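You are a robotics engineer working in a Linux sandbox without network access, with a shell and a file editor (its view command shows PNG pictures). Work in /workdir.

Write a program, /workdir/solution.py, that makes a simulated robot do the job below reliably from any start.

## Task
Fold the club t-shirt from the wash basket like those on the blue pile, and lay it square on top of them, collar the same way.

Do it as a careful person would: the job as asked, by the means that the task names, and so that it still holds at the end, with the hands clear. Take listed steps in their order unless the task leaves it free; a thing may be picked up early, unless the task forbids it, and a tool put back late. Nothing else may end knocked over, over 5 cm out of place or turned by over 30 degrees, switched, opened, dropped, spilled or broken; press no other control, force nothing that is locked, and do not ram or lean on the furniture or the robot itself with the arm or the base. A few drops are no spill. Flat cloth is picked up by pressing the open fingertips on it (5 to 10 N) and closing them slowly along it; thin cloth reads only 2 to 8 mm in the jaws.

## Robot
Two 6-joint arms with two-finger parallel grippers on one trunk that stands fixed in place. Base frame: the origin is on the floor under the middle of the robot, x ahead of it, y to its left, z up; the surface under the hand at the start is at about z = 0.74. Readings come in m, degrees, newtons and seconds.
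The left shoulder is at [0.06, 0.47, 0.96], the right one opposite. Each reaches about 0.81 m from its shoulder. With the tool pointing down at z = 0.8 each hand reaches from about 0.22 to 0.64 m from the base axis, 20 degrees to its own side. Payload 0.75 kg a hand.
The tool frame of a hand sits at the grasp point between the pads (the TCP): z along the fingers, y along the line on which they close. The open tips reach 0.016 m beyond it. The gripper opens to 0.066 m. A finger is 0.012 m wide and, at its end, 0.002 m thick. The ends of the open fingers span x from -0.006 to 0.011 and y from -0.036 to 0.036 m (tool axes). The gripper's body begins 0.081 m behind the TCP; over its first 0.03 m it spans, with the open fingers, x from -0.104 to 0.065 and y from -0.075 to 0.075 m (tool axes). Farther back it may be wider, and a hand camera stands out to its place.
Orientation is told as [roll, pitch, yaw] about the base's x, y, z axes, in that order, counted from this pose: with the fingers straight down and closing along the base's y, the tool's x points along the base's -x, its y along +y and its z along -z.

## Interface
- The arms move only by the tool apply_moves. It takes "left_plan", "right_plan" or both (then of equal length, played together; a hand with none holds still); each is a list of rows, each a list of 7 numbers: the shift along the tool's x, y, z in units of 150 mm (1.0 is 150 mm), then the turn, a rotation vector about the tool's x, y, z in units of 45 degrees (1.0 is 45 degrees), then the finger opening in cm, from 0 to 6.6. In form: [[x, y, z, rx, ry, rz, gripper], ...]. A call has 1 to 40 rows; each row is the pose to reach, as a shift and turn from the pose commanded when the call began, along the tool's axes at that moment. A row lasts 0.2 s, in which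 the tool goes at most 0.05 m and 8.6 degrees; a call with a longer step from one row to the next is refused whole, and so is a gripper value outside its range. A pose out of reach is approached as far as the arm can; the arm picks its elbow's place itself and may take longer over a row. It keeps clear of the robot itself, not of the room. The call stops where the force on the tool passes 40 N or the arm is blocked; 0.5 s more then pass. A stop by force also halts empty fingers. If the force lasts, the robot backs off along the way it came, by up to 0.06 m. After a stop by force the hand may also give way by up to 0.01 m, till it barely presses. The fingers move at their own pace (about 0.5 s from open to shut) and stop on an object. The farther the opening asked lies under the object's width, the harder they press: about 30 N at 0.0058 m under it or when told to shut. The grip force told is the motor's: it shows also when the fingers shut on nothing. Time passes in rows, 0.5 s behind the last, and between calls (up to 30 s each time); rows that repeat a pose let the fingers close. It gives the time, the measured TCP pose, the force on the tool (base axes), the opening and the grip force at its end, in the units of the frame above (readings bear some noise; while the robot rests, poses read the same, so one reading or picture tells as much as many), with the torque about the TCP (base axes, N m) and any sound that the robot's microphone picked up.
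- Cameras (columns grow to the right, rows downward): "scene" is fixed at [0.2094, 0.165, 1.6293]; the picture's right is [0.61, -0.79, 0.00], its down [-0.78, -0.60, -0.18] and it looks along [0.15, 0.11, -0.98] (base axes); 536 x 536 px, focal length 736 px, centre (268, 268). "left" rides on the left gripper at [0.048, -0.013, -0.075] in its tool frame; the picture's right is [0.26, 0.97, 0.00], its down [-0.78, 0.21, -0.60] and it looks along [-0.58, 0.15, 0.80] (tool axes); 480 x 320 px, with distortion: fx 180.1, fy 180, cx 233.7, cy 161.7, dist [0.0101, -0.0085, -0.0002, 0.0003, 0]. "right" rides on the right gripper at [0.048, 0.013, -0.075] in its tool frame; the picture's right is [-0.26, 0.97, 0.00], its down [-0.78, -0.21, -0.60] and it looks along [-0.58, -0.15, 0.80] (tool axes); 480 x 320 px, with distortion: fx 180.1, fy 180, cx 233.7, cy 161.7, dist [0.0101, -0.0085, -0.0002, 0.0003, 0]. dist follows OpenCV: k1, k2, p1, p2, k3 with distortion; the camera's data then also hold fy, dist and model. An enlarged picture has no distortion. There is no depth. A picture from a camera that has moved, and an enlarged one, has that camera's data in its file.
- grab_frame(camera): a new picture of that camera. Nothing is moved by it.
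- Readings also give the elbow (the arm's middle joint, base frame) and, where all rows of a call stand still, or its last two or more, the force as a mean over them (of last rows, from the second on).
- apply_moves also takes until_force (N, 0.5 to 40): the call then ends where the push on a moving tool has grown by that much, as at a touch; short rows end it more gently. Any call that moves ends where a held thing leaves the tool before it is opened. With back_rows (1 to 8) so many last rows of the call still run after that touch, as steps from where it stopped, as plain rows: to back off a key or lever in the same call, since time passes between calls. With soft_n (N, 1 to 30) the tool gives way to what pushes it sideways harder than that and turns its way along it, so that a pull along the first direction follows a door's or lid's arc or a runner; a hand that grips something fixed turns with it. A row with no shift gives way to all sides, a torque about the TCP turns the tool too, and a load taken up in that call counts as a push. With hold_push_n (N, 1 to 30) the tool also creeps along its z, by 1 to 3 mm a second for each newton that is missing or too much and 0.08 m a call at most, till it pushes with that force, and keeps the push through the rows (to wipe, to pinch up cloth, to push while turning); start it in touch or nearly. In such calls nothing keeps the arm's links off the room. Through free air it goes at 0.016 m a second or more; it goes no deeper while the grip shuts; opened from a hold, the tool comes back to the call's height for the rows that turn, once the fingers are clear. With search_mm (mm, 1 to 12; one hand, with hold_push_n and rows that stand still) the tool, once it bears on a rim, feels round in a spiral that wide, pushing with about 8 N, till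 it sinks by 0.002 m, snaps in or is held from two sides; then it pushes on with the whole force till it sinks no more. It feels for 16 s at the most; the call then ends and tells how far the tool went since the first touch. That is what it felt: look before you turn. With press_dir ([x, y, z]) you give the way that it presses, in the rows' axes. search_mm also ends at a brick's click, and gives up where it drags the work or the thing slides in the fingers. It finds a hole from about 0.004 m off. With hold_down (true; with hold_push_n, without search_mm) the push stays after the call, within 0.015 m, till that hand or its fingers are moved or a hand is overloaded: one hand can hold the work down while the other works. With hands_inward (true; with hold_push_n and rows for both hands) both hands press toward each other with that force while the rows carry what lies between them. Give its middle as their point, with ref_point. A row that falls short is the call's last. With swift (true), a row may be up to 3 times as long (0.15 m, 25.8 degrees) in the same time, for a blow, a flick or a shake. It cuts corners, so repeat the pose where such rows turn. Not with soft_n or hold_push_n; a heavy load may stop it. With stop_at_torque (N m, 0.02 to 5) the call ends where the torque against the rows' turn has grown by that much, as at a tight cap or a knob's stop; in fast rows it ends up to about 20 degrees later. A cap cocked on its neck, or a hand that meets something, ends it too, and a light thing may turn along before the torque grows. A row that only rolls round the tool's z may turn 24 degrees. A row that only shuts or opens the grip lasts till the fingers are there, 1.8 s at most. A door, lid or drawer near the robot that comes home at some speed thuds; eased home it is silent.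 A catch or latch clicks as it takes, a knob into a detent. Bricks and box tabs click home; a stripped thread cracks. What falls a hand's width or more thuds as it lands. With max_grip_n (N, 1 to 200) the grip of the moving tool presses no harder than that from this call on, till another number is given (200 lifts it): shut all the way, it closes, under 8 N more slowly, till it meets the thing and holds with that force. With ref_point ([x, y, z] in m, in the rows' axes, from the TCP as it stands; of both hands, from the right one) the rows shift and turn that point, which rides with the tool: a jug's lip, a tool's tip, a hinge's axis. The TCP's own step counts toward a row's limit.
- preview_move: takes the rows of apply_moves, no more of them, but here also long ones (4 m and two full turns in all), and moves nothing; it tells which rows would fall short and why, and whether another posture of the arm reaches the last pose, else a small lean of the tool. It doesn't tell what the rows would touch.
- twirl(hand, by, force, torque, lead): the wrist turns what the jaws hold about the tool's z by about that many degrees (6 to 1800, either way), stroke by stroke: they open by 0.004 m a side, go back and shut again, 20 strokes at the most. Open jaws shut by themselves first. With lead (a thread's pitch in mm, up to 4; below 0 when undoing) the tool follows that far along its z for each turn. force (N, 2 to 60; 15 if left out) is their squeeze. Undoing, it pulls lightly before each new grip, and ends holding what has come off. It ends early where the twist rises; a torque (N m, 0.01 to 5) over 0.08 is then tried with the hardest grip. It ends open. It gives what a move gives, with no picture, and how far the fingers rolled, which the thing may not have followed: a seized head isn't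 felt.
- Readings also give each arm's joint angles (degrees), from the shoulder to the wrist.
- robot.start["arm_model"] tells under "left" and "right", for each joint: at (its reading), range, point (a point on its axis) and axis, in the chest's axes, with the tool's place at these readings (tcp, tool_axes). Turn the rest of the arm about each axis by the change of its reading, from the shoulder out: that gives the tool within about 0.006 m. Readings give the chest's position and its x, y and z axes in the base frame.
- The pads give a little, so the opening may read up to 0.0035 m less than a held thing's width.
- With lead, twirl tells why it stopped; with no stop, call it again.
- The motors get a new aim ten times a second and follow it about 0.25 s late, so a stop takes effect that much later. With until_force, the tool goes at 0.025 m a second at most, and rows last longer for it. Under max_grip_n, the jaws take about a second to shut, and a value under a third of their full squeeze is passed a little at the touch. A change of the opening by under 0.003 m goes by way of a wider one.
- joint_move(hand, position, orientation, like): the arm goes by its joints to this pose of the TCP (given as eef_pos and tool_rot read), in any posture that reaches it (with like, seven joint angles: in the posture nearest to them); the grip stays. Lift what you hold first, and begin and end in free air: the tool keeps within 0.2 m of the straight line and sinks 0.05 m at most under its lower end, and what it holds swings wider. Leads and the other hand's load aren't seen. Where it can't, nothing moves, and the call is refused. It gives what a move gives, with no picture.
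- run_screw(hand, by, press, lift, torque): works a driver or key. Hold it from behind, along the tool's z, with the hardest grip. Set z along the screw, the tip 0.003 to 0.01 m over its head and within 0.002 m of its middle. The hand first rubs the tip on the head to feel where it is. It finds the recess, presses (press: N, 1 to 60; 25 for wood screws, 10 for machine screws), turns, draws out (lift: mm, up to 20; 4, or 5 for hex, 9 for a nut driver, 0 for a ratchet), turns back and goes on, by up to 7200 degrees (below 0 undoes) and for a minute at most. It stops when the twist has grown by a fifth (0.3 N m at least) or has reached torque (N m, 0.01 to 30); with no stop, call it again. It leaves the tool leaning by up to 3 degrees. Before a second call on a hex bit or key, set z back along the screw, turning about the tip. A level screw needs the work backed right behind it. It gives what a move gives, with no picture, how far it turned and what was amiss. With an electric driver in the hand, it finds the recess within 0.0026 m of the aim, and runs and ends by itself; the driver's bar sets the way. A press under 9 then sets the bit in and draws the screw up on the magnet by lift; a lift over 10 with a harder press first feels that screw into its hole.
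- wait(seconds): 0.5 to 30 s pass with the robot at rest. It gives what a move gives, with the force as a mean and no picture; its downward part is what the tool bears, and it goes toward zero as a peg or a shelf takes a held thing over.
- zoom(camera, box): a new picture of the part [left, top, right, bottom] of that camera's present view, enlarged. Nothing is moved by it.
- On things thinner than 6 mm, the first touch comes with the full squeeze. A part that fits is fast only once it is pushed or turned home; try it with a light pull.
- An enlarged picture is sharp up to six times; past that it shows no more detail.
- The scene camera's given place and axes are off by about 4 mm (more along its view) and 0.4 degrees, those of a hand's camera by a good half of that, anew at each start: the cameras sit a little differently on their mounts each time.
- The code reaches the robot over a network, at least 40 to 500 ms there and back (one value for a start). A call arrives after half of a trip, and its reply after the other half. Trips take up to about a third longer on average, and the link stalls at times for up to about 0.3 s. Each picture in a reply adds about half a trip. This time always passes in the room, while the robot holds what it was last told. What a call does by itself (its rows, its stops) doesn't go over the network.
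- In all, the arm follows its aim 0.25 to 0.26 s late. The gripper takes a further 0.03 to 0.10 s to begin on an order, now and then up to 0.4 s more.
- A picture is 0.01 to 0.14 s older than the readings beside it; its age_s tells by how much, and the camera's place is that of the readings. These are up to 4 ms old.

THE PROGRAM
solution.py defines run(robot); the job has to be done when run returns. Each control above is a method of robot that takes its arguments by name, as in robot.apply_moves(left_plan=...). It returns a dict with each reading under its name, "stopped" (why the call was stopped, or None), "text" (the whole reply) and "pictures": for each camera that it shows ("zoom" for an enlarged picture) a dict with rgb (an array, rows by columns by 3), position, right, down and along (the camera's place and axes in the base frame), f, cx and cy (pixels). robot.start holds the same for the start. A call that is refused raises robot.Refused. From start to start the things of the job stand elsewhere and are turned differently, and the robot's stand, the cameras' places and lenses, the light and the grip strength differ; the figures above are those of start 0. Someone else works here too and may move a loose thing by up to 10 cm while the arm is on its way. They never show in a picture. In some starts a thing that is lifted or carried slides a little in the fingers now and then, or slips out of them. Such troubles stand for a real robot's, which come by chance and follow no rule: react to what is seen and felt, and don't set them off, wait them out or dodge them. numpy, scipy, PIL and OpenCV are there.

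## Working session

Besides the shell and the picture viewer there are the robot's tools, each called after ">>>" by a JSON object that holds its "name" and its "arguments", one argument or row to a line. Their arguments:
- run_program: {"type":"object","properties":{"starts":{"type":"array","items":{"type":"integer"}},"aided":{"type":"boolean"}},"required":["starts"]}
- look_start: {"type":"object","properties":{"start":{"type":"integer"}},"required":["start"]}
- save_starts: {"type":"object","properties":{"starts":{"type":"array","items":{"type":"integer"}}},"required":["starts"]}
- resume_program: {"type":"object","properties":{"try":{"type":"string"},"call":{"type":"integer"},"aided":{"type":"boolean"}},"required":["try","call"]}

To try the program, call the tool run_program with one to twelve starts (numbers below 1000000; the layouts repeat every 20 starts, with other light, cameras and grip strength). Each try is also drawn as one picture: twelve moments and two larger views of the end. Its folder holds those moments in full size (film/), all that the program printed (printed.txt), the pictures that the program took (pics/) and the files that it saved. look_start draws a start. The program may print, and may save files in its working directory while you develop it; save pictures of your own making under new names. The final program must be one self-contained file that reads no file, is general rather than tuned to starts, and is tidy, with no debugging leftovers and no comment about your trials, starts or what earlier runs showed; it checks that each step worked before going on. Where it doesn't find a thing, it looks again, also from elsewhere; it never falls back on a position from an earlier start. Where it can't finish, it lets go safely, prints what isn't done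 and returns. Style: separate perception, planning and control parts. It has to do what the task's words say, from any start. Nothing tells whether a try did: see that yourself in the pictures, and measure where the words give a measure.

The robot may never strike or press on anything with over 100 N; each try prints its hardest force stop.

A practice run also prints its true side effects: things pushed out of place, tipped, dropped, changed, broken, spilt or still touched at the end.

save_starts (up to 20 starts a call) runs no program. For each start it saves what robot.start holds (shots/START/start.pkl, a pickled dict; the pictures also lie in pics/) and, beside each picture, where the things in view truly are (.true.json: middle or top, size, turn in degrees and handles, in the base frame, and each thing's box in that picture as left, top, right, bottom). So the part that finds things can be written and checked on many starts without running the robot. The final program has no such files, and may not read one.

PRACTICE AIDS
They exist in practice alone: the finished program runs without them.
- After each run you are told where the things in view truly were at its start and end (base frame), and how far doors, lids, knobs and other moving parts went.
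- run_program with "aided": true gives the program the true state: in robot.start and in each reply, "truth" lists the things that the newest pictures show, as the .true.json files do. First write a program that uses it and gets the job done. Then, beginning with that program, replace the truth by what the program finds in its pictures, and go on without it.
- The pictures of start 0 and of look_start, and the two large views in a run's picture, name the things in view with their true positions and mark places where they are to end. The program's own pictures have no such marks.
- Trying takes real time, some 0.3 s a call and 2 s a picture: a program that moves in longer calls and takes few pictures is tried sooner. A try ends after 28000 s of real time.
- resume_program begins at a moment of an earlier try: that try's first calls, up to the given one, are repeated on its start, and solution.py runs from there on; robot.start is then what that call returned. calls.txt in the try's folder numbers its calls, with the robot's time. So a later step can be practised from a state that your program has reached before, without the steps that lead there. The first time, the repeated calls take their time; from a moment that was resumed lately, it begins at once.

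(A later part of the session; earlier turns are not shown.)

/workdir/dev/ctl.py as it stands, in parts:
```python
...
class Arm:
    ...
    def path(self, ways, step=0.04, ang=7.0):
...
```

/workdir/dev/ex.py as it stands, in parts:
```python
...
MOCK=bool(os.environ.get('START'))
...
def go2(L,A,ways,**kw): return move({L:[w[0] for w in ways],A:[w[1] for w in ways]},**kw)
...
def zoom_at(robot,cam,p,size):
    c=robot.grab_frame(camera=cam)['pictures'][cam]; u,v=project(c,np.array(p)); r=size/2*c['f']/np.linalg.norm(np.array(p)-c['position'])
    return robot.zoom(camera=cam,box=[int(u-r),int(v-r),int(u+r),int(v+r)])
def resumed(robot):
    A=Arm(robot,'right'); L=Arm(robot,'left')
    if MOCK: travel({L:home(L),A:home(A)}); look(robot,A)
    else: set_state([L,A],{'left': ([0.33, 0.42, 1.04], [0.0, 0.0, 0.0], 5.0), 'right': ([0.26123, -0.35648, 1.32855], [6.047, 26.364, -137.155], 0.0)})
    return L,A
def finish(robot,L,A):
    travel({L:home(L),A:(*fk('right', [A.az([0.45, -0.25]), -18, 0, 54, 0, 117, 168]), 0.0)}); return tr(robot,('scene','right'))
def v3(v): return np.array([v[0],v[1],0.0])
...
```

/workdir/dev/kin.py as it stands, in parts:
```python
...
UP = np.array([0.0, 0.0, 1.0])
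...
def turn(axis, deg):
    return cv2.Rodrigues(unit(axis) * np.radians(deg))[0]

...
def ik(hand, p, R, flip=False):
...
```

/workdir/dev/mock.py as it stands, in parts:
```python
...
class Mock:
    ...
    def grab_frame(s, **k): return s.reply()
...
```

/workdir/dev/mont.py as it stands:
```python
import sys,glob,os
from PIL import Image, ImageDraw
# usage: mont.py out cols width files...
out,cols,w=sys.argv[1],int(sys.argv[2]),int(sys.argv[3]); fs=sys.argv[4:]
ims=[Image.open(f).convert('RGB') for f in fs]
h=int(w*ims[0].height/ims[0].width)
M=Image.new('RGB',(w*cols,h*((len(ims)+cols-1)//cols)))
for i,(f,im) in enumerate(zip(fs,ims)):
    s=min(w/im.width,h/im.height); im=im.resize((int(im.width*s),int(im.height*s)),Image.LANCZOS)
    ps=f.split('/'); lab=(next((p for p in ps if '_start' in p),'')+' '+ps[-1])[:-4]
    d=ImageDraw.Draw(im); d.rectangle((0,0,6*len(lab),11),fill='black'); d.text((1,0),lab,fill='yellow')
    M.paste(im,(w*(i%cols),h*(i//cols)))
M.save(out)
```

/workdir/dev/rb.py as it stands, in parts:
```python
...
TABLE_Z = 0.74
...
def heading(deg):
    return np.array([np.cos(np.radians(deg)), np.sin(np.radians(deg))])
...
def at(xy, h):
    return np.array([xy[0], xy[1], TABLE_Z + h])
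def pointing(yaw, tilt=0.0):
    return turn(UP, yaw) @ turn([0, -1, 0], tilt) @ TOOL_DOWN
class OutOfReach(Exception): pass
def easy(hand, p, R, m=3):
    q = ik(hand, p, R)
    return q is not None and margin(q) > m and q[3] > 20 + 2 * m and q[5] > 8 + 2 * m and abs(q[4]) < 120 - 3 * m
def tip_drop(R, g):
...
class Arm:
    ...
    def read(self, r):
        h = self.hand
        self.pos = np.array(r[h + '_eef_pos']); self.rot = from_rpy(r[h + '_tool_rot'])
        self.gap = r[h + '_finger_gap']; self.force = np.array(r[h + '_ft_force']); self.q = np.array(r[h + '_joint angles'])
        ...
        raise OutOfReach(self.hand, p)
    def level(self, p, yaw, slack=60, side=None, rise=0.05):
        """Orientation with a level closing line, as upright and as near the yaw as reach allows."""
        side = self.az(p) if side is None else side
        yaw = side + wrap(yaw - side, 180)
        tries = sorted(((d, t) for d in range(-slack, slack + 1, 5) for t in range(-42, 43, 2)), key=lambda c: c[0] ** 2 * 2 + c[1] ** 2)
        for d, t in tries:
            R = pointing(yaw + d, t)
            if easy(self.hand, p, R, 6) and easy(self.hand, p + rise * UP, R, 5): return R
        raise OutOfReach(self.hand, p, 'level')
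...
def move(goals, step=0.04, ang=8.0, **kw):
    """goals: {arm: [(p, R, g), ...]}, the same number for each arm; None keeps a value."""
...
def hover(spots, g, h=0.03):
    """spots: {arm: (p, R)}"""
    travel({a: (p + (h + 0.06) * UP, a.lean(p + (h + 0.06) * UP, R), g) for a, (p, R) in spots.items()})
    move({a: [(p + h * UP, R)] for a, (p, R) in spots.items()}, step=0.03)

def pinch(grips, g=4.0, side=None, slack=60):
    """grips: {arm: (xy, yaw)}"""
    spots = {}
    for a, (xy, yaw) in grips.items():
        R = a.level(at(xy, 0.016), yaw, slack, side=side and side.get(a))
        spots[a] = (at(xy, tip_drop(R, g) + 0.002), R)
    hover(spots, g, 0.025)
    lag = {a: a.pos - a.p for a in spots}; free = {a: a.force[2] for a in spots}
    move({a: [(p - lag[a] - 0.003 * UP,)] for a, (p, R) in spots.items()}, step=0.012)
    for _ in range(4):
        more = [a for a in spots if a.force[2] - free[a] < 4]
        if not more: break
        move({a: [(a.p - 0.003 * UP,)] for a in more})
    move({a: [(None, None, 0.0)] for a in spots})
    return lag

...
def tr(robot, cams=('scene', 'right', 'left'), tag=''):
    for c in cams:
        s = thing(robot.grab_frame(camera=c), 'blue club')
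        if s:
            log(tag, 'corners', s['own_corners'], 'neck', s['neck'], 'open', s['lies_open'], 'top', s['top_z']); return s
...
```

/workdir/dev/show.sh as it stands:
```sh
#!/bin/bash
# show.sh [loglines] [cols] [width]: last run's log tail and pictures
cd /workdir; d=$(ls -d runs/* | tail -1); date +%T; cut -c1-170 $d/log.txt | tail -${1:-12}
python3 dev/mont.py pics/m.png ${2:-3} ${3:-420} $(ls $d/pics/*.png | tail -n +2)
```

```bash
cd /workdir; dev/show.sh 22 4 420; python3 dev/mont.py pics/m.png 4 420 $(ls runs/025*/pics/*.png | grep -v scene)
```

```text
23:26:32
217.6 r [0.463 0.01  0.844] e[-13   0 -14] F[-3 -2  0] tilt 18 gap 44.4 t2 
219.1 r [0.463 0.01  0.784] e[-6  1 -6] F[0 0 0] tilt 18 gap 44.4 t1 
220.3 r [0.468 0.009 0.762] e[-6  1 -2] F[-3 -3  6] tilt 18 gap 44.5 t4 
221.5 r [0.468 0.009 0.762] e[-1 -1 -2] F[-1 -1  4] tilt 18 gap 3.9 t6 
226.8 r [ 0.543 -0.356  0.78 ] e[-6  3 -6] F[-2  0  1] tilt 39 gap 3.6 t23 
229.2 r [ 0.552 -0.395  0.88 ] e[ -8   3 -18] F[ 1  1 -1] tilt 39 gap 29.6 t9 
232.1 l [0.33 0.42 1.04] e[-2 -4 -4] F[1 0 0] tilt 0 gap 49.8 t2 
232.1 r [ 0.261 -0.356  1.329] e[-1  2 -4] F[ 0 -1 -2] tilt 27 gap 0.0 t2 
 corners [[0.54, -0.347, 0.767], [0.533, -0.363, 0.748], [0.533, -0.269, 0.762], [0.487, -0.306, 0.746]] neck [0.544, -0.374, 0.742] open 0.28 top 0.806
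236.0 r [ 0.538 -0.349  0.843] e[-6  0 -3] F[0 0 1] tilt 0 gap 65.6 t2 
237.4 r [ 0.538 -0.349  0.783] e[-3  0 -3] F[0 0 0] tilt 0 gap 65.6 t4 
238.8 r [ 0.541 -0.348  0.758] e[0 1 6] F[-4 -3 15] tilt 0 gap 65.5 t8 
244.6 r [ 0.541 -0.348  0.758] e[2 5 5] F[-2  1 12] tilt 0 gap 7.8 t35 
248.1 r [ 0.508 -0.212  1.08 ] e[-4  1 -9] F[-3 -2 -2] tilt 3 gap 7.3 t24 
250.3 l [ 0.36 -0.03  1.19] e[ -6  -1 -17] F[-2  2 -2] tilt 56 gap 0.0 t14 
256.6 r [ 0.33  -0.888  1.08 ] e[ -2   4 -14] F[-2  4 -3] tilt 0 gap 6.8 t45 
260.6 r [ 0.525 -0.888  0.815] e[-6 -3 -9] F[-5  2  4] tilt 16 gap 7.5 t38 
264.4 r [ 0.555 -0.888  0.965] e[ -2   3 -36] F[ 0 -1  0] tilt 24 gap 40.1 t27 
266.3 r [ 0.324 -0.74   1.266] e[ -3  -8 -10] F[ 1 -1  1] tilt 20 gap 0.0 t2 
 corners [[0.46, -0.943, 0.783], [0.524, -0.894, 0.808], [0.36, -0.784, 0.741], [0.325, -0.721, 0.766]] neck [0.39, -0.737, 0.742] open 0.29 top 0.827
270.6 r [ 0.434 -0.62   1.012] e[-1  1 -8] F[0 0 1] tilt 52 gap 0.0 t3 
```

View /workdir/pics/m.png

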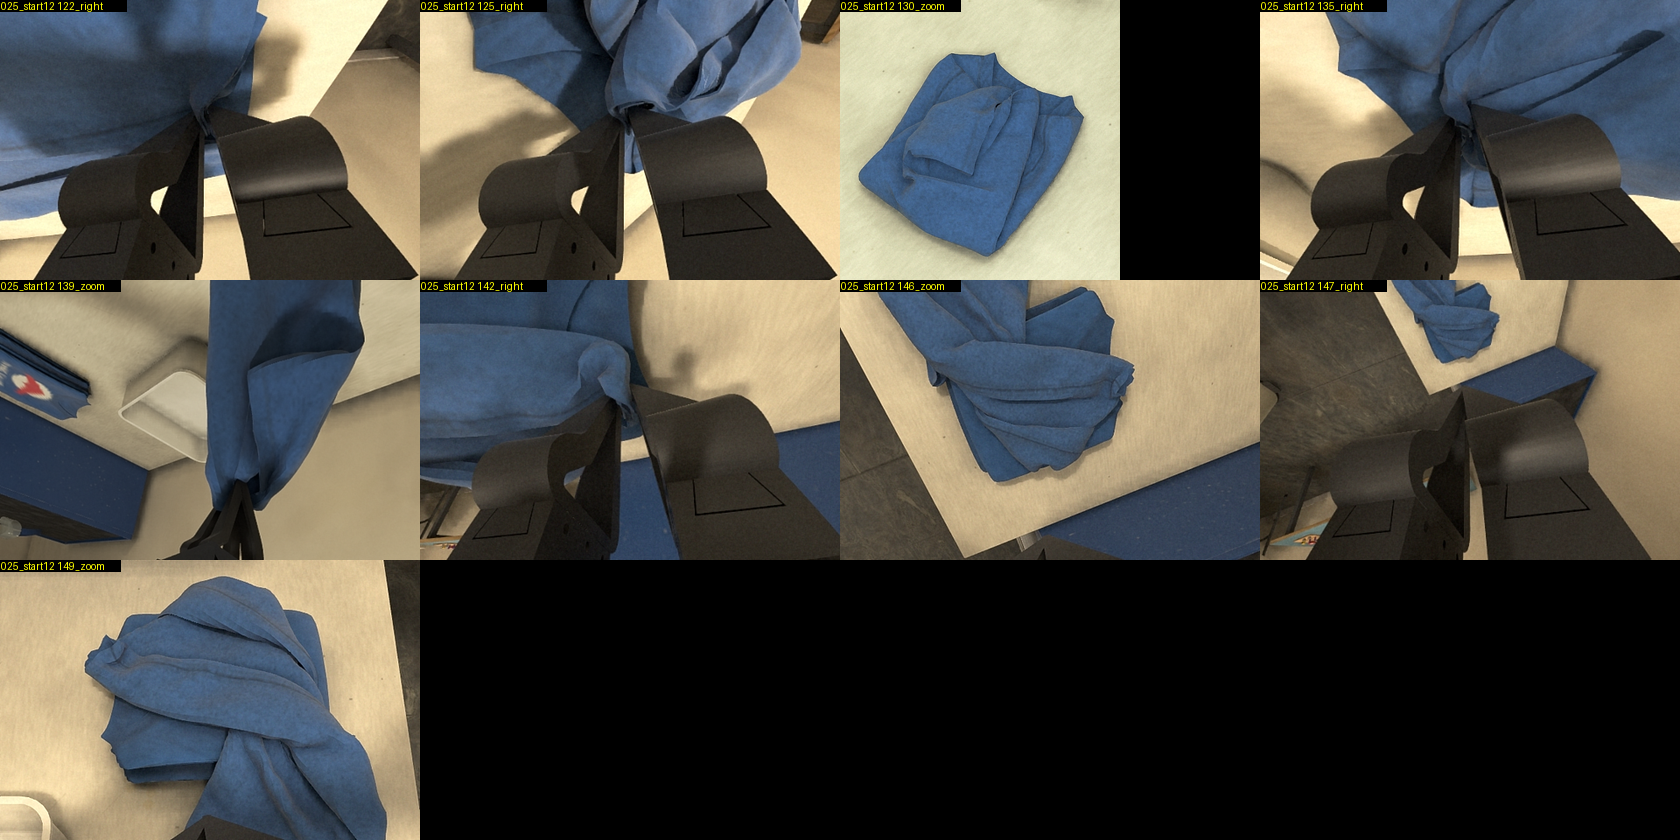

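```bash
cd /workdir && cat >> dev/ex.py <<'E'
def P(xy,b,sp,hl,hr,g=None,roll=0,tilt=15):
    T=turn(v3(heading(b)),roll)
    return (at(xy,hl),T@pointing(b,tilt),g),(at(np.array(xy)+np.sqrt(sp**2-(hl-hr)**2)*heading(b),hr),T@pointing(b+180,tilt),g)
E
cat > solution.py <<'E'
import sys; sys.path.insert(0,'/workdir/dev')
from ex import *
def run(robot):
    L,A=resumed(robot)
    u,v=heading(-69),heading(21)
    pl=np.array([0.41,-0.004])+0.016*u-0.085*v; pr=np.array([0.56,-0.396])-0.104*v-0.035*u
    pinch({L:(pl,-69),A:(pr,111)},4.0,{L:-80,A:100})
    sp=np.linalg.norm((L.p-A.p)[:2])+0.012; y=0.06
    go2(L,A,[P([.38,0.02],-77,sp,.2,.2),P([.25,y],-90,sp,.38,.40)])
    ws=[P([.25,y],-90,sp,.30,.35),P([.48,y],-90,sp,.18,.20)]
    go2(L,A,ws,step=0.03); robot.grab_frame(camera='left')
    ws=[P([.45-.165*np.sin(t),y],-90,sp,.03+.15*np.cos(t),.03+.17*np.cos(t),roll=np.degrees(t)/3) for t in np.radians([0,20,40,60,75,90])]
    go2(L,A,ws[:4],step=0.03); robot.grab_frame(camera='left')
    go2(L,A,ws[4:],step=0.03); robot.grab_frame(camera='left')
    go2(L,A,[((None,None,4.0),)*2,P([.27,y+.01],-90,sp+.02,.15,.15)])
    s=finish(robot,L,A); zoom_at(robot,'scene',[0.37,-0.13,0.76],0.5)
E
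sed -i 's/roll=np.degrees(t)\/3/roll=np.degrees(t)\/9/' solution.py; python3 -W ignore dev/mock.py 12
```

```text
12 ok 30
```

>>> {"name": "resume_program", "arguments": {
  "try": "018_start12",
  "call": 71,
  "aided": true
}}

```text
start 12: the program ran to its end; ended at 195 s after 16 calls; force stops 0; side effects: none; picture: runs/026_start12/film.png
truly, at the start (base frame, m): blue club t-shirt middle [0.43, -0.129, 0.776], its own corners (two of the hem, then the upper outer ends) [[0.413, -0.168, 0.746], [0.409, -0.109, 0.745], [0.379, -0.053, 0.745], [0.48, -0.166, 0.745]], the middle of its top edge [0.428, -0.065, 0.769], 20% lying open; wash basket middle [0.421, -0.13, 0.77], turned -75.0 degrees
truly, at the end (base frame, m): blue club t-shirt middle [0.339, -0.157, 0.749], its own corners (two of the hem, then the upper outer ends) [[0.29, 0.071, 0.742], [0.351, 0.065, 0.742], [0.276, -0.253, 0.741], [0.321, -0.272, 0.746]], the middle of its top edge [0.356, -0.355, 0.742], 49% lying open
```

```bash
cd /workdir; dev/show.sh 14 3 480
```

```text
23:29:47
174.9 r [ 0.451 -0.4    0.756] e[2 1 1] F[-2  0 10] tilt 0 gap 4.3 t37 
178.5 l [0.25 0.06 1.12] e[ -2  -6 -20] F[ 0  0 -1] tilt 15 gap 3.7 t20 
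178.5 r [ 0.25 -0.32  1.14] e[ -3  -3 -10] F[0 0 1] tilt 15 gap 4.1 t20 
181.9 l [0.48 0.06 0.92] e[ -9  -1 -13] F[-3  3  0] tilt 15 gap 3.7 t12 
181.9 r [ 0.48 -0.32  0.94] e[-9  2 -8] F[-2  0  0] tilt 15 gap 4.1 t12 
184.6 l [0.307 0.06  0.845] e[ -3   1 -12] F[ 1 -2 -1] tilt 16 gap 3.7 t12 
184.6 r [ 0.307 -0.321  0.855] e[-2 -2 -3] F[ 1  1 -1] tilt 16 gap 4.1 t12 
186.8 l [0.285 0.06  0.77 ] e[-3  2 -1] F[ 0 -2  0] tilt 18 gap 3.7 t8 
186.8 r [ 0.285 -0.321  0.77 ] e[-3 -2 -3] F[-1 -1  1] tilt 12 gap 4.1 t8 
189.5 l [0.27 0.07 0.89] e[-11   3 -16] F[ 0  0 -2] tilt 15 gap 39.8 t9 
189.5 r [ 0.27  -0.331  0.89 ] e[-7 -3 -8] F[ 0  0 -2] tilt 15 gap 40.1 t9 
193.1 l [0.33 0.42 1.04] e[-2 -6 -3] F[2 0 1] tilt 0 gap 49.6 t2 
193.1 r [ 0.261 -0.356  1.329] e[ -2   3 -10] F[-1 -1 -1] tilt 27 gap 0.0 t2 
 corners [[0.29, 0.071, 0.742], [0.351, 0.065, 0.742], [0.276, -0.253, 0.741], [0.321, -0.272, 0.746]] neck [0.356, -0.355, 0.742] open 0.49 top 0.77
```

View /workdir/pics/m.png

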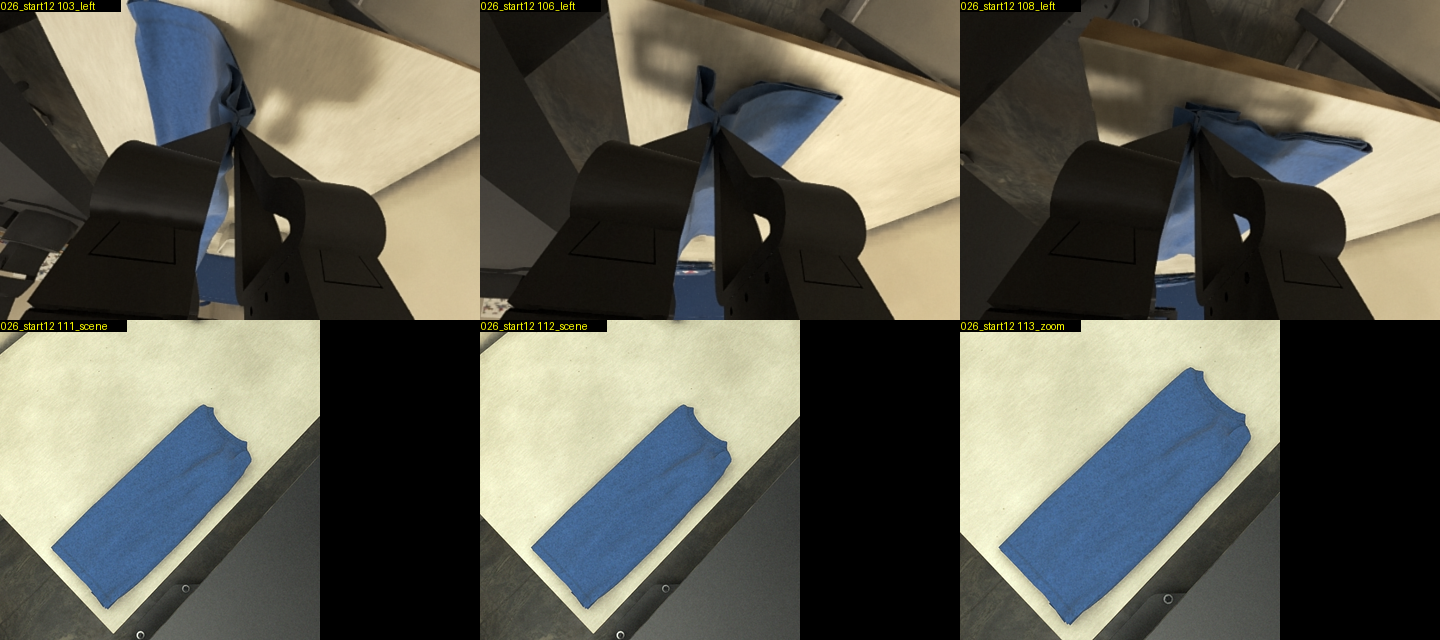

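```bash
cd /workdir && python3 - <<'E'
s=open('dev/rb.py').read()
s=s.replace("def level(self, p, yaw, slack=60, side=None, rise=0.05):","def level(self, p, yaw, slack=60, side=None, rise=0.05, tilt=0):").replace("c[1] ** 2)","(c[1] - tilt) ** 2)")
s=s.replace("side=None, slack=60):","side=None, slack=60, tilt={}):").replace("side=side and side.get(a))","side=side and side.get(a), tilt=tilt.get(a, 0))")
open('dev/rb.py','w').write(s)
E
cat > solution.py <<'E'
import sys; sys.path.insert(0,'/workdir/dev')
from ex import *
def run(robot):
    L,A=resumed(robot)
    pl=np.array([0.278,-0.13]); pr=np.array([0.412,-0.13])
    pinch({L:(pl,0),A:(pr,0)},5.0,{L:-20,A:0},tilt={L:28,A:-20}); robot.grab_frame(camera='right')
    def Q(y,h,g=None,s=0): return (at([0.30-s,y],h),pointing(-10,28),g),(at([0.44+s,y],h),pointing(0,-20),g)
    go2(L,A,[Q(-0.16,0.12),Q(-0.19,0.27)],step=0.03); tr(robot,('scene',)); robot.grab_frame(camera='left')
    go2(L,A,[Q(-0.15,0.22),Q(0.06,0.04)],step=0.03); robot.grab_frame(camera='right')
    go2(L,A,[((None,None,4.0),)*2,Q(0.07,0.15,s=0.03)])
    s=finish(robot,L,A); zoom_at(robot,'scene',[0.37,-0.05,0.76],0.32)
E
python3 -W ignore dev/mock.py 12
```

```text
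12 ok 24
```

>>> {"name": "resume_program", "arguments": {
  "try": "026_start12",
  "call": 87,
  "aided": true
}}

```text
start 12: the program ran to its end; ended at 225 s after 19 calls; force stops 0; side effects: none; picture: runs/027_start12/film.png
truly, at the start (base frame, m): blue club t-shirt middle [0.43, -0.129, 0.776], its own corners (two of the hem, then the upper outer ends) [[0.413, -0.168, 0.746], [0.409, -0.109, 0.745], [0.379, -0.053, 0.745], [0.48, -0.166, 0.745]], the middle of its top edge [0.428, -0.065, 0.769], 20% lying open; wash basket middle [0.421, -0.13, 0.77], turned -75.0 degrees
truly, at the end (base frame, m): blue club t-shirt middle [0.339, -0.158, 0.749], its own corners (two of the hem, then the upper outer ends) [[0.29, 0.071, 0.742], [0.351, 0.065, 0.742], [0.276, -0.253, 0.741], [0.321, -0.272, 0.746]], the middle of its top edge [0.356, -0.355, 0.742], 50% lying open
```

```bash
cd /workdir; dev/show.sh 22 3 480
```

```text
23:33:36
199.9 l [ 0.278 -0.13   0.755] e[-10  -3  47] F[ 0 -2  1] tilt 35 gap 49.6 t1  left hand out of reach, approached as far as the arm can: row 1 (row 1: the arm would meet 
199.9 r [ 0.412 -0.13   0.756] e[ 2 -4 20] F[-1 -1  1] tilt 20 gap 50.5 t1  left hand out of reach, approached as far as the arm can: row 1 (row 1: the arm would meet the
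200.9 l [ 0.268 -0.133  0.799] e[1 1 2] F[ 0 -1  2] tilt 35 gap 49.6 t3  left hand out of reach, approached as far as the arm can: row 1 (row 1: the arm would meet the ro
200.9 r [ 0.414 -0.134  0.773] e[-1  1  0] F[ 0 -1  0] tilt 20 gap 50.5 t3  left hand out of reach, approached as far as the arm can: row 1 (row 1: the arm would meet the
201.9 l [ 0.269 -0.132  0.798] e[0 0 3] F[0 0 1] tilt 35 gap 49.6 t2 
201.9 r [ 0.413 -0.133  0.769] e[0 0 0] F[0 0 1] tilt 20 gap 50.5 t2 
202.9 l [ 0.269 -0.132  0.795] e[0 0 6] F[ 0 -2  0] tilt 35 gap 49.6 t4  left hand out of reach, approached as far as the arm can: row 1 (row 1: the arm would meet the ro
202.9 r [ 0.413 -0.133  0.766] e[-1  1  0] F[0 0 0] tilt 20 gap 50.5 t4  left hand out of reach, approached as far as the arm can: row 1 (row 1: the arm would meet the ro
203.9 l [ 0.269 -0.131  0.797] e[0 0 3] F[ 0 -1  1] tilt 35 gap 49.6 t4 
203.9 r [ 0.412 -0.132  0.763] e[0 0 0] F[0 0 1] tilt 20 gap 50.5 t4 
209.8 l [ 0.269 -0.131  0.797] e[ 0  1 -1] F[ 0 -2  0] tilt 35 gap 0.0 t22 
209.8 r [ 0.412 -0.132  0.763] e[-1  0 -1] F[0 0 1] tilt 20 gap 1.2 t22 
213.1 l [ 0.3  -0.19  1.01] e[  2   0 -25] F[ 1 -2 -1] tilt 44 gap 0.0 t6 
213.1 r [ 0.44 -0.19  1.01] e[ -3   5 -14] F[ 0  0 -1] tilt 20 gap 0.0 t6 
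 corners [[0.29, 0.071, 0.742], [0.351, 0.065, 0.742], [0.276, -0.253, 0.741], [0.321, -0.272, 0.746]] neck [0.356, -0.355, 0.742] open 0.5 top 0.77
217.5 l [0.3  0.06 0.78] e[-4  0 -2] F[ 0 -3 -1] tilt 28 gap 0.0 t2 
217.5 r [0.44 0.06 0.78] e[-4  0 -6] F[-3 -4  1] tilt 18 gap 0.0 t2 
220.5 l [0.27 0.07 0.89] e[ 2  3 -7] F[ 1 -1  0] tilt 28 gap 39.9 t3 
220.5 r [0.47 0.07 0.89] e[-10  -1 -26] F[ 0  0 -1] tilt 27 gap 39.9 t3 
223.2 l [0.33 0.42 1.04] e[ 1 -1 -6] F[2 0 0] tilt 0 gap 50.0 t1 
223.2 r [ 0.261 -0.356  1.329] e[ 0 -3 -6] F[1 0 1] tilt 27 gap 0.0 t1 
 corners [[0.29, 0.071, 0.742], [0.351, 0.065, 0.742], [0.276, -0.253, 0.741], [0.321, -0.272, 0.746]] neck [0.356, -0.355, 0.742] open 0.5 top 0.77
```

View /workdir/pics/m.png

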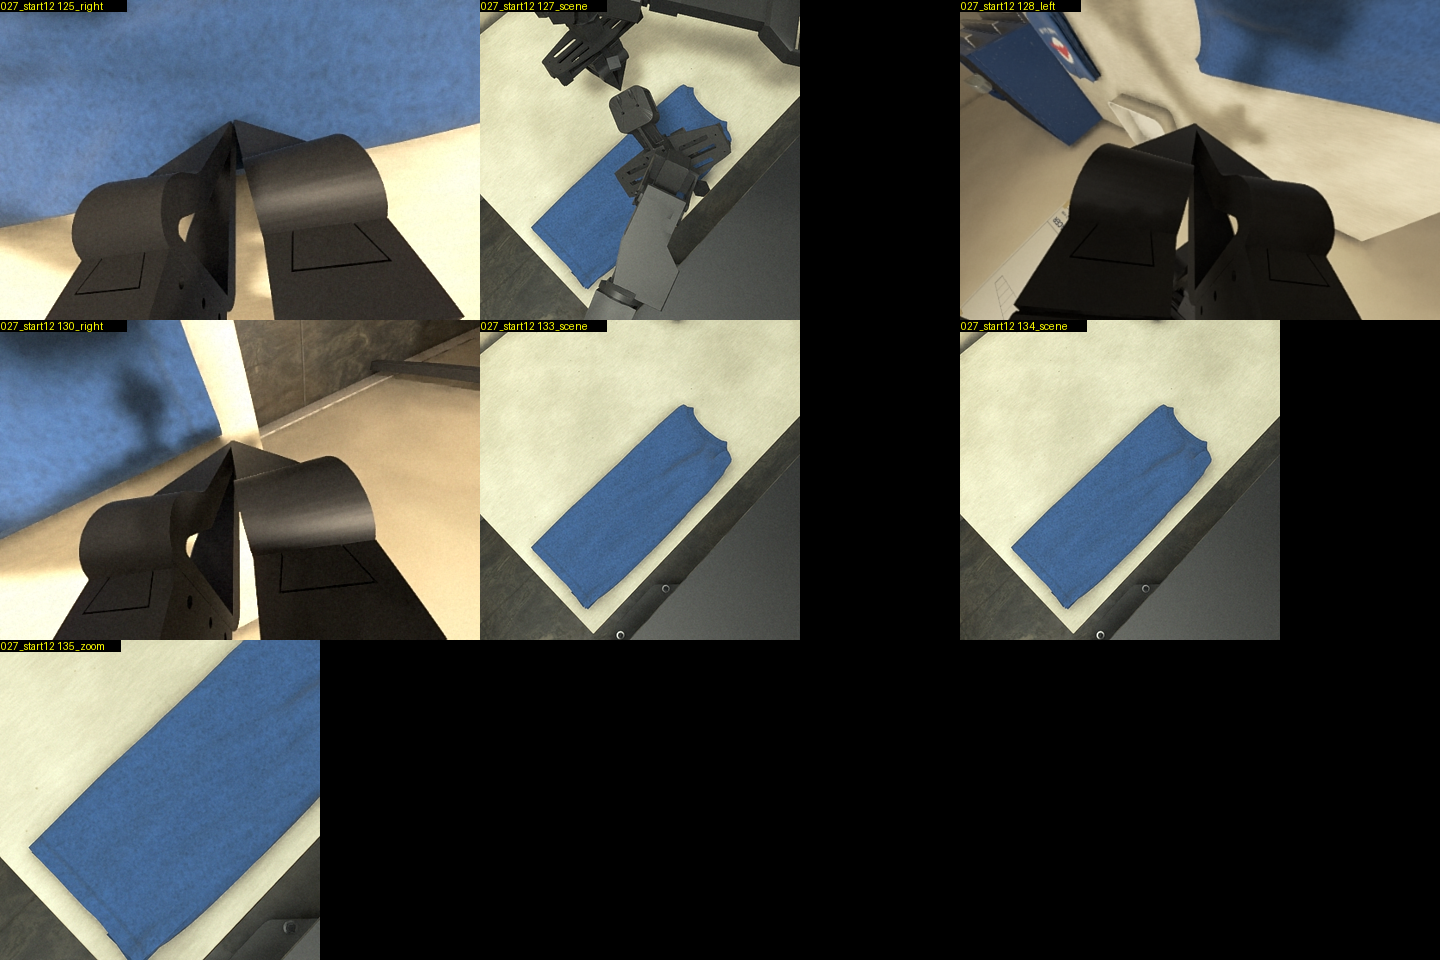

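```bash
cd /workdir && python3 - <<'E'
s=open('dev/rb.py').read()
s=s.replace("""def easy(hand, p, R, m=3):
    q = ik(hand, p, R)
""","""HAND_BODY = np.array([[x, y, z] for x, y in ((0, .075), (0, -.075), (-.104, 0), (.08, .03), (.08, -.03)) for z in (-.08, -.12)])
def easy(hand, p, R, m=3):
    body = p + HAND_BODY @ R.T
    if m > 3 and np.any((body[:, 0] < 0.19) & (body[:, 2] < 0.86)): return False
    q = ik(hand, p, R)
""")
open('dev/rb.py','w').write(s)
E
cat > solution.py <<'E'
import sys; sys.path.insert(0,'/workdir/dev')
from ex import *
def run(robot):
    L,A=resumed(robot)
    u,v=heading(-69),heading(21)
    pl=np.array([0.41,-0.004])+0.016*u-0.085*v; pr=np.array([0.56,-0.396])-0.102*v-0.035*u
    pinch({L:(pl,-69),A:(pr,111)},4.0,{L:-80,A:100})
    sp=np.linalg.norm((L.p-A.p)[:2])+0.012; b=-107; u,v=heading(b),heading(b+90); e=np.array([0.39,0.06])
    go2(L,A,[P([.38,0.02],-77,sp,.2,.2),P([.33,0.07],-100,sp,.38,.40)])
    go2(L,A,[P([.33,0.07],-100,sp,.30,.35),P(e+0.21*v,b,sp,.19,.215),P(e+0.15*v,b,sp,.12,.145),P(e+0.07*v,b,sp,.065,.08),P(e,b,sp,.03,.035,roll=10)],step=0.03); robot.grab_frame(camera='left')
    go2(L,A,[((None,None,4.0),)*2,P(e-0.015*v-0.01*u,b,sp+.02,.15,.15)])
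    s=finish(robot,L,A); nk=np.array(s['neck'][:2])
    m=e+u*(0.18 if MOCK else (nk-e)@u-0.222); pl=m+0.002*v; pr=m+0.15*v
    pinch({L:(pl,b+90),A:(pr,b+90)},5.0,{L:-20,A:0},tilt={L:25,A:-20}); robot.grab_frame(camera='right')
    def Q(y,h,g=None,s=0): return (at([0.30-s,y],h),pointing(-10,25),g),(at([0.452+s,y],h),pointing(0,-20),g)
    go2(L,A,[((L.p+[-0.015,-0.03,0.12],),(A.p+[-0.015,-0.03,0.12],)),Q(-0.19,0.28)],step=0.03); tr(robot,('scene',)); robot.grab_frame(camera='left')
    go2(L,A,[Q(-0.15,0.22),Q(0.06,0.04)],step=0.03); robot.grab_frame(camera='right')
    go2(L,A,[((None,None,4.0),)*2,Q(0.07,0.15,s=0.02)])
    s=finish(robot,L,A); zoom_at(robot,'scene',[0.37,-0.05,0.76],0.32)
E
python3 -W ignore dev/mock.py 12
```

```text
12 ok 48
```

>>> {"name": "resume_program", "arguments": {
  "try": "018_start12",
  "call": 71,
  "aided": true
}}

```text
start 12: the program ran to its end; ended at 217 s after 25 calls; force stops 0; side effects: none; picture: runs/028_start12/film.png
truly, at the start (base frame, m): blue club t-shirt middle [0.43, -0.129, 0.776], its own corners (two of the hem, then the upper outer ends) [[0.413, -0.168, 0.746], [0.409, -0.109, 0.745], [0.379, -0.053, 0.745], [0.48, -0.166, 0.745]], the middle of its top edge [0.428, -0.065, 0.769], 20% lying open; wash basket middle [0.421, -0.13, 0.77], turned -75.0 degrees
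truly, at the end (base frame, m): blue club t-shirt middle [0.371, -0.025, 0.755], its own corners (two of the hem, then the upper outer ends) [[0.244, -0.092, 0.751], [0.418, -0.09, 0.744], [0.37, -0.104, 0.741], [0.31, -0.1, 0.743]], the middle of its top edge [0.397, -0.128, 0.742], 32% lying open
```

```bash
cd /workdir; dev/show.sh 22 3 480
```

```text
23:39:07
187.8 r [ 0.261 -0.309  0.89 ] e[-7 -4 -7] F[ 0  1 -2] tilt 15 gap 40.3 t14 
191.0 l [0.33 0.42 1.04] e[ 0  0 -2] F[ 2 -1  0] tilt 0 gap 50.2 t2 
191.0 r [ 0.261 -0.356  1.329] e[-4  2 -6] F[ 0  0 -1] tilt 27 gap 0.0 t2 
 corners [[0.433, 0.059, 0.742], [0.426, 0.051, 0.741], [0.276, -0.258, 0.743], [0.371, -0.269, 0.748]] neck [0.357, -0.359, 0.742] open 0.46 top 0.77
194.1 l [ 0.337 -0.121  0.843] e[-13  -2 -16] F[-1  3  1] tilt 38 gap 50.2 t2 
194.1 r [ 0.478 -0.164  0.844] e[-2 -8 -1] F[-2 -2  1] tilt 20 gap 50.3 t2 
195.9 l [ 0.337 -0.121  0.783] e[-8 -3 -7] F[ 1 -1  1] tilt 38 gap 50.2 t4 
195.9 r [ 0.478 -0.164  0.784] e[ 1 -4 -1] F[ 0 -1  1] tilt 20 gap 50.3 t4 
197.9 l [ 0.345 -0.117  0.763] e[-10  -6   1] F[-2  0  6] tilt 38 gap 50.0 t10 
197.9 r [ 0.478 -0.16   0.757] e[ 0 -4  1] F[ 0 -1 12] tilt 20 gap 50.0 t10 
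200.8 l [ 0.345 -0.117  0.763] e[-5 -5  1] F[ 0 -1  8] tilt 38 gap 4.6 t16 
200.8 r [ 0.478 -0.16   0.757] e[ 1 -3  1] F[-3 -1  5] tilt 20 gap 6.5 t16 
204.1 l [ 0.3  -0.19  1.02] e[ -4  -3 -35] F[-1  1 -1] tilt 44 gap 4.1 t16 
204.1 r [ 0.452 -0.19   1.02 ] e[-2 -1 -8] F[-4 -2 -1] tilt 20 gap 6.1 t16 
 corners [[0.274, -0.185, 0.786], [0.415, -0.182, 0.801], [0.372, -0.202, 0.801], [0.337, -0.201, 0.806]] neck [0.419, -0.211, 0.794] open 0.12 top 1.016
209.0 l [0.3  0.06 0.78] e[ -8  -1 -10] F[ 1 -3  0] tilt 25 gap 3.9 t19 
209.0 r [0.452 0.06  0.78 ] e[ -5  -3 -10] F[-4 -4  0] tilt 20 gap 5.3 t19 
212.3 l [0.28 0.07 0.89] e[ -6   6 -14] F[ 0 -1 -2] tilt 25 gap 39.9 t12 
212.3 r [0.472 0.07  0.89 ] e[ -9  -3 -31] F[ 1  3 -1] tilt 27 gap 40.3 t12 
215.2 l [0.33 0.42 1.04] e[-4 -6 -5] F[ 1 -1  1] tilt 0 gap 50.0 t1 
215.2 r [ 0.261 -0.356  1.329] e[-4 -5  1] F[0 1 2] tilt 27 gap 0.0 t1 
 corners [[0.244, -0.092, 0.751], [0.418, -0.09, 0.744], [0.37, -0.104, 0.741], [0.31, -0.1, 0.743]] neck [0.397, -0.128, 0.742] open 0.32 top 0.782
```

View /workdir/pics/m.png

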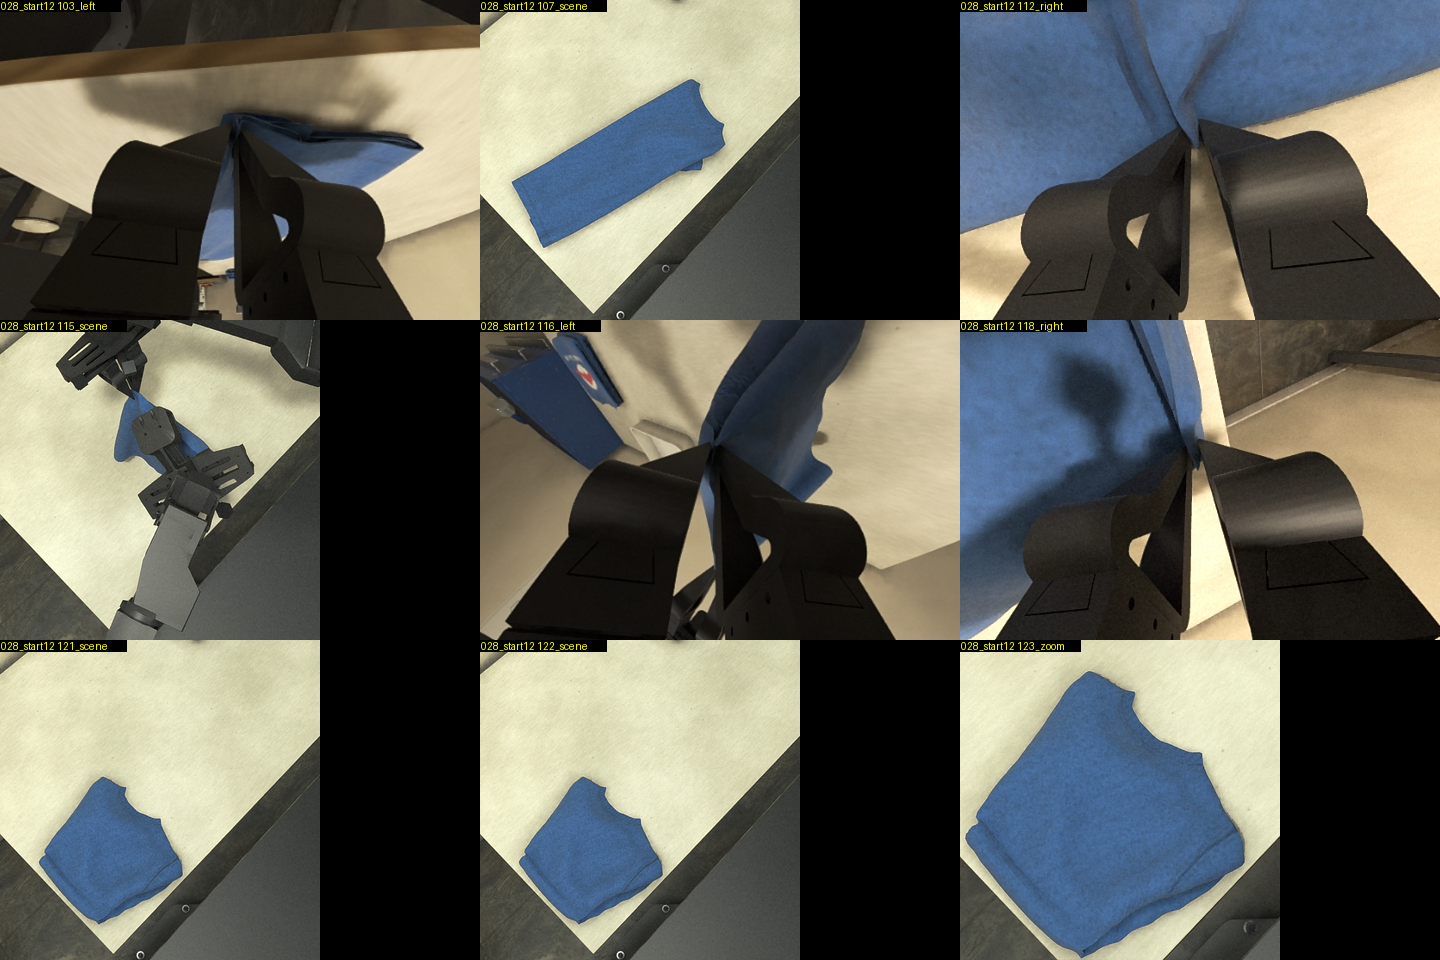

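```bash
cd /workdir && grep grab runs/028_start12/calls.txt | tail -9 | tr '\n' ';' ; cat > solution.py <<'E'
import sys; sys.path.insert(0,'/workdir/dev')
from ex import *
def run(robot):
    L,A=resumed(robot)
    b=-107; u,v=heading(b),heading(b+90); e=np.array([0.39,0.06]); nk=np.array([0.357,-0.359])
    m=e+u*((nk-e)@u-0.228); pl=m+0.002*v; pr=m+0.135*v
    pinch({L:(pl,b+90),A:(pr,b+90)},4.0,{L:-20,A:0},tilt={L:25,A:-20})
    def Q(c,h,g=None,s=0,b=b+90): return (at(np.array(c)-(0.068+s)*heading(b),h+0.1*(h-0.04)),pointing(b,25),g),(at(np.array(c)+(0.068+s)*heading(b),h),pointing(b,-20),g)
    c=(pl+pr)/2
    go2(L,A,[Q(c+0.03*u,0.11),Q(c+0.02*u,0.17)],step=0.03); tr(robot,('scene',))
    go2(L,A,[Q(c-0.07*u,0.14),Q(c-0.14*u,0.08),Q(c-0.16*u,0.04)],step=0.03)
    go2(L,A,[((None,None,4.0),)*2,Q(c-0.165*u,0.15,s=0.0)])
    s=finish(robot,L,A); zoom_at(robot,'scene',[0.42,-0.09,0.76],0.32)
    c=np.array([.42,-.09]) if MOCK else np.array(s['centre'][:2])
    p=at(c,0.022); R=pointing(b+90); hover({A:(p,R)},6.6,0.05); lag=A.pos-A.p
    move({A:[(p-lag,)]},step=0.02)
    move({A:[(at([0.42,-0.35],A.p[2]-TABLE_Z),pointing(90))]},step=0.02); move({A:[(A.p+0.1*UP,)]})
    s=finish(robot,L,A); zoom_at(robot,'scene',[0.42,-0.33,0.76],0.32)
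E
python3 -W ignore dev/mock.py 12
```

```text
71 162.7 s grab_frame;78 184.6 s grab_frame;81 191.2 s grab_frame;86 201.1 s grab_frame;88 204.5 s grab_frame;89 204.9 s grab_frame;91 209.4 s grab_frame;94 215.5 s grab_frame;95 215.9 s grab_frame;12 ok 35
```

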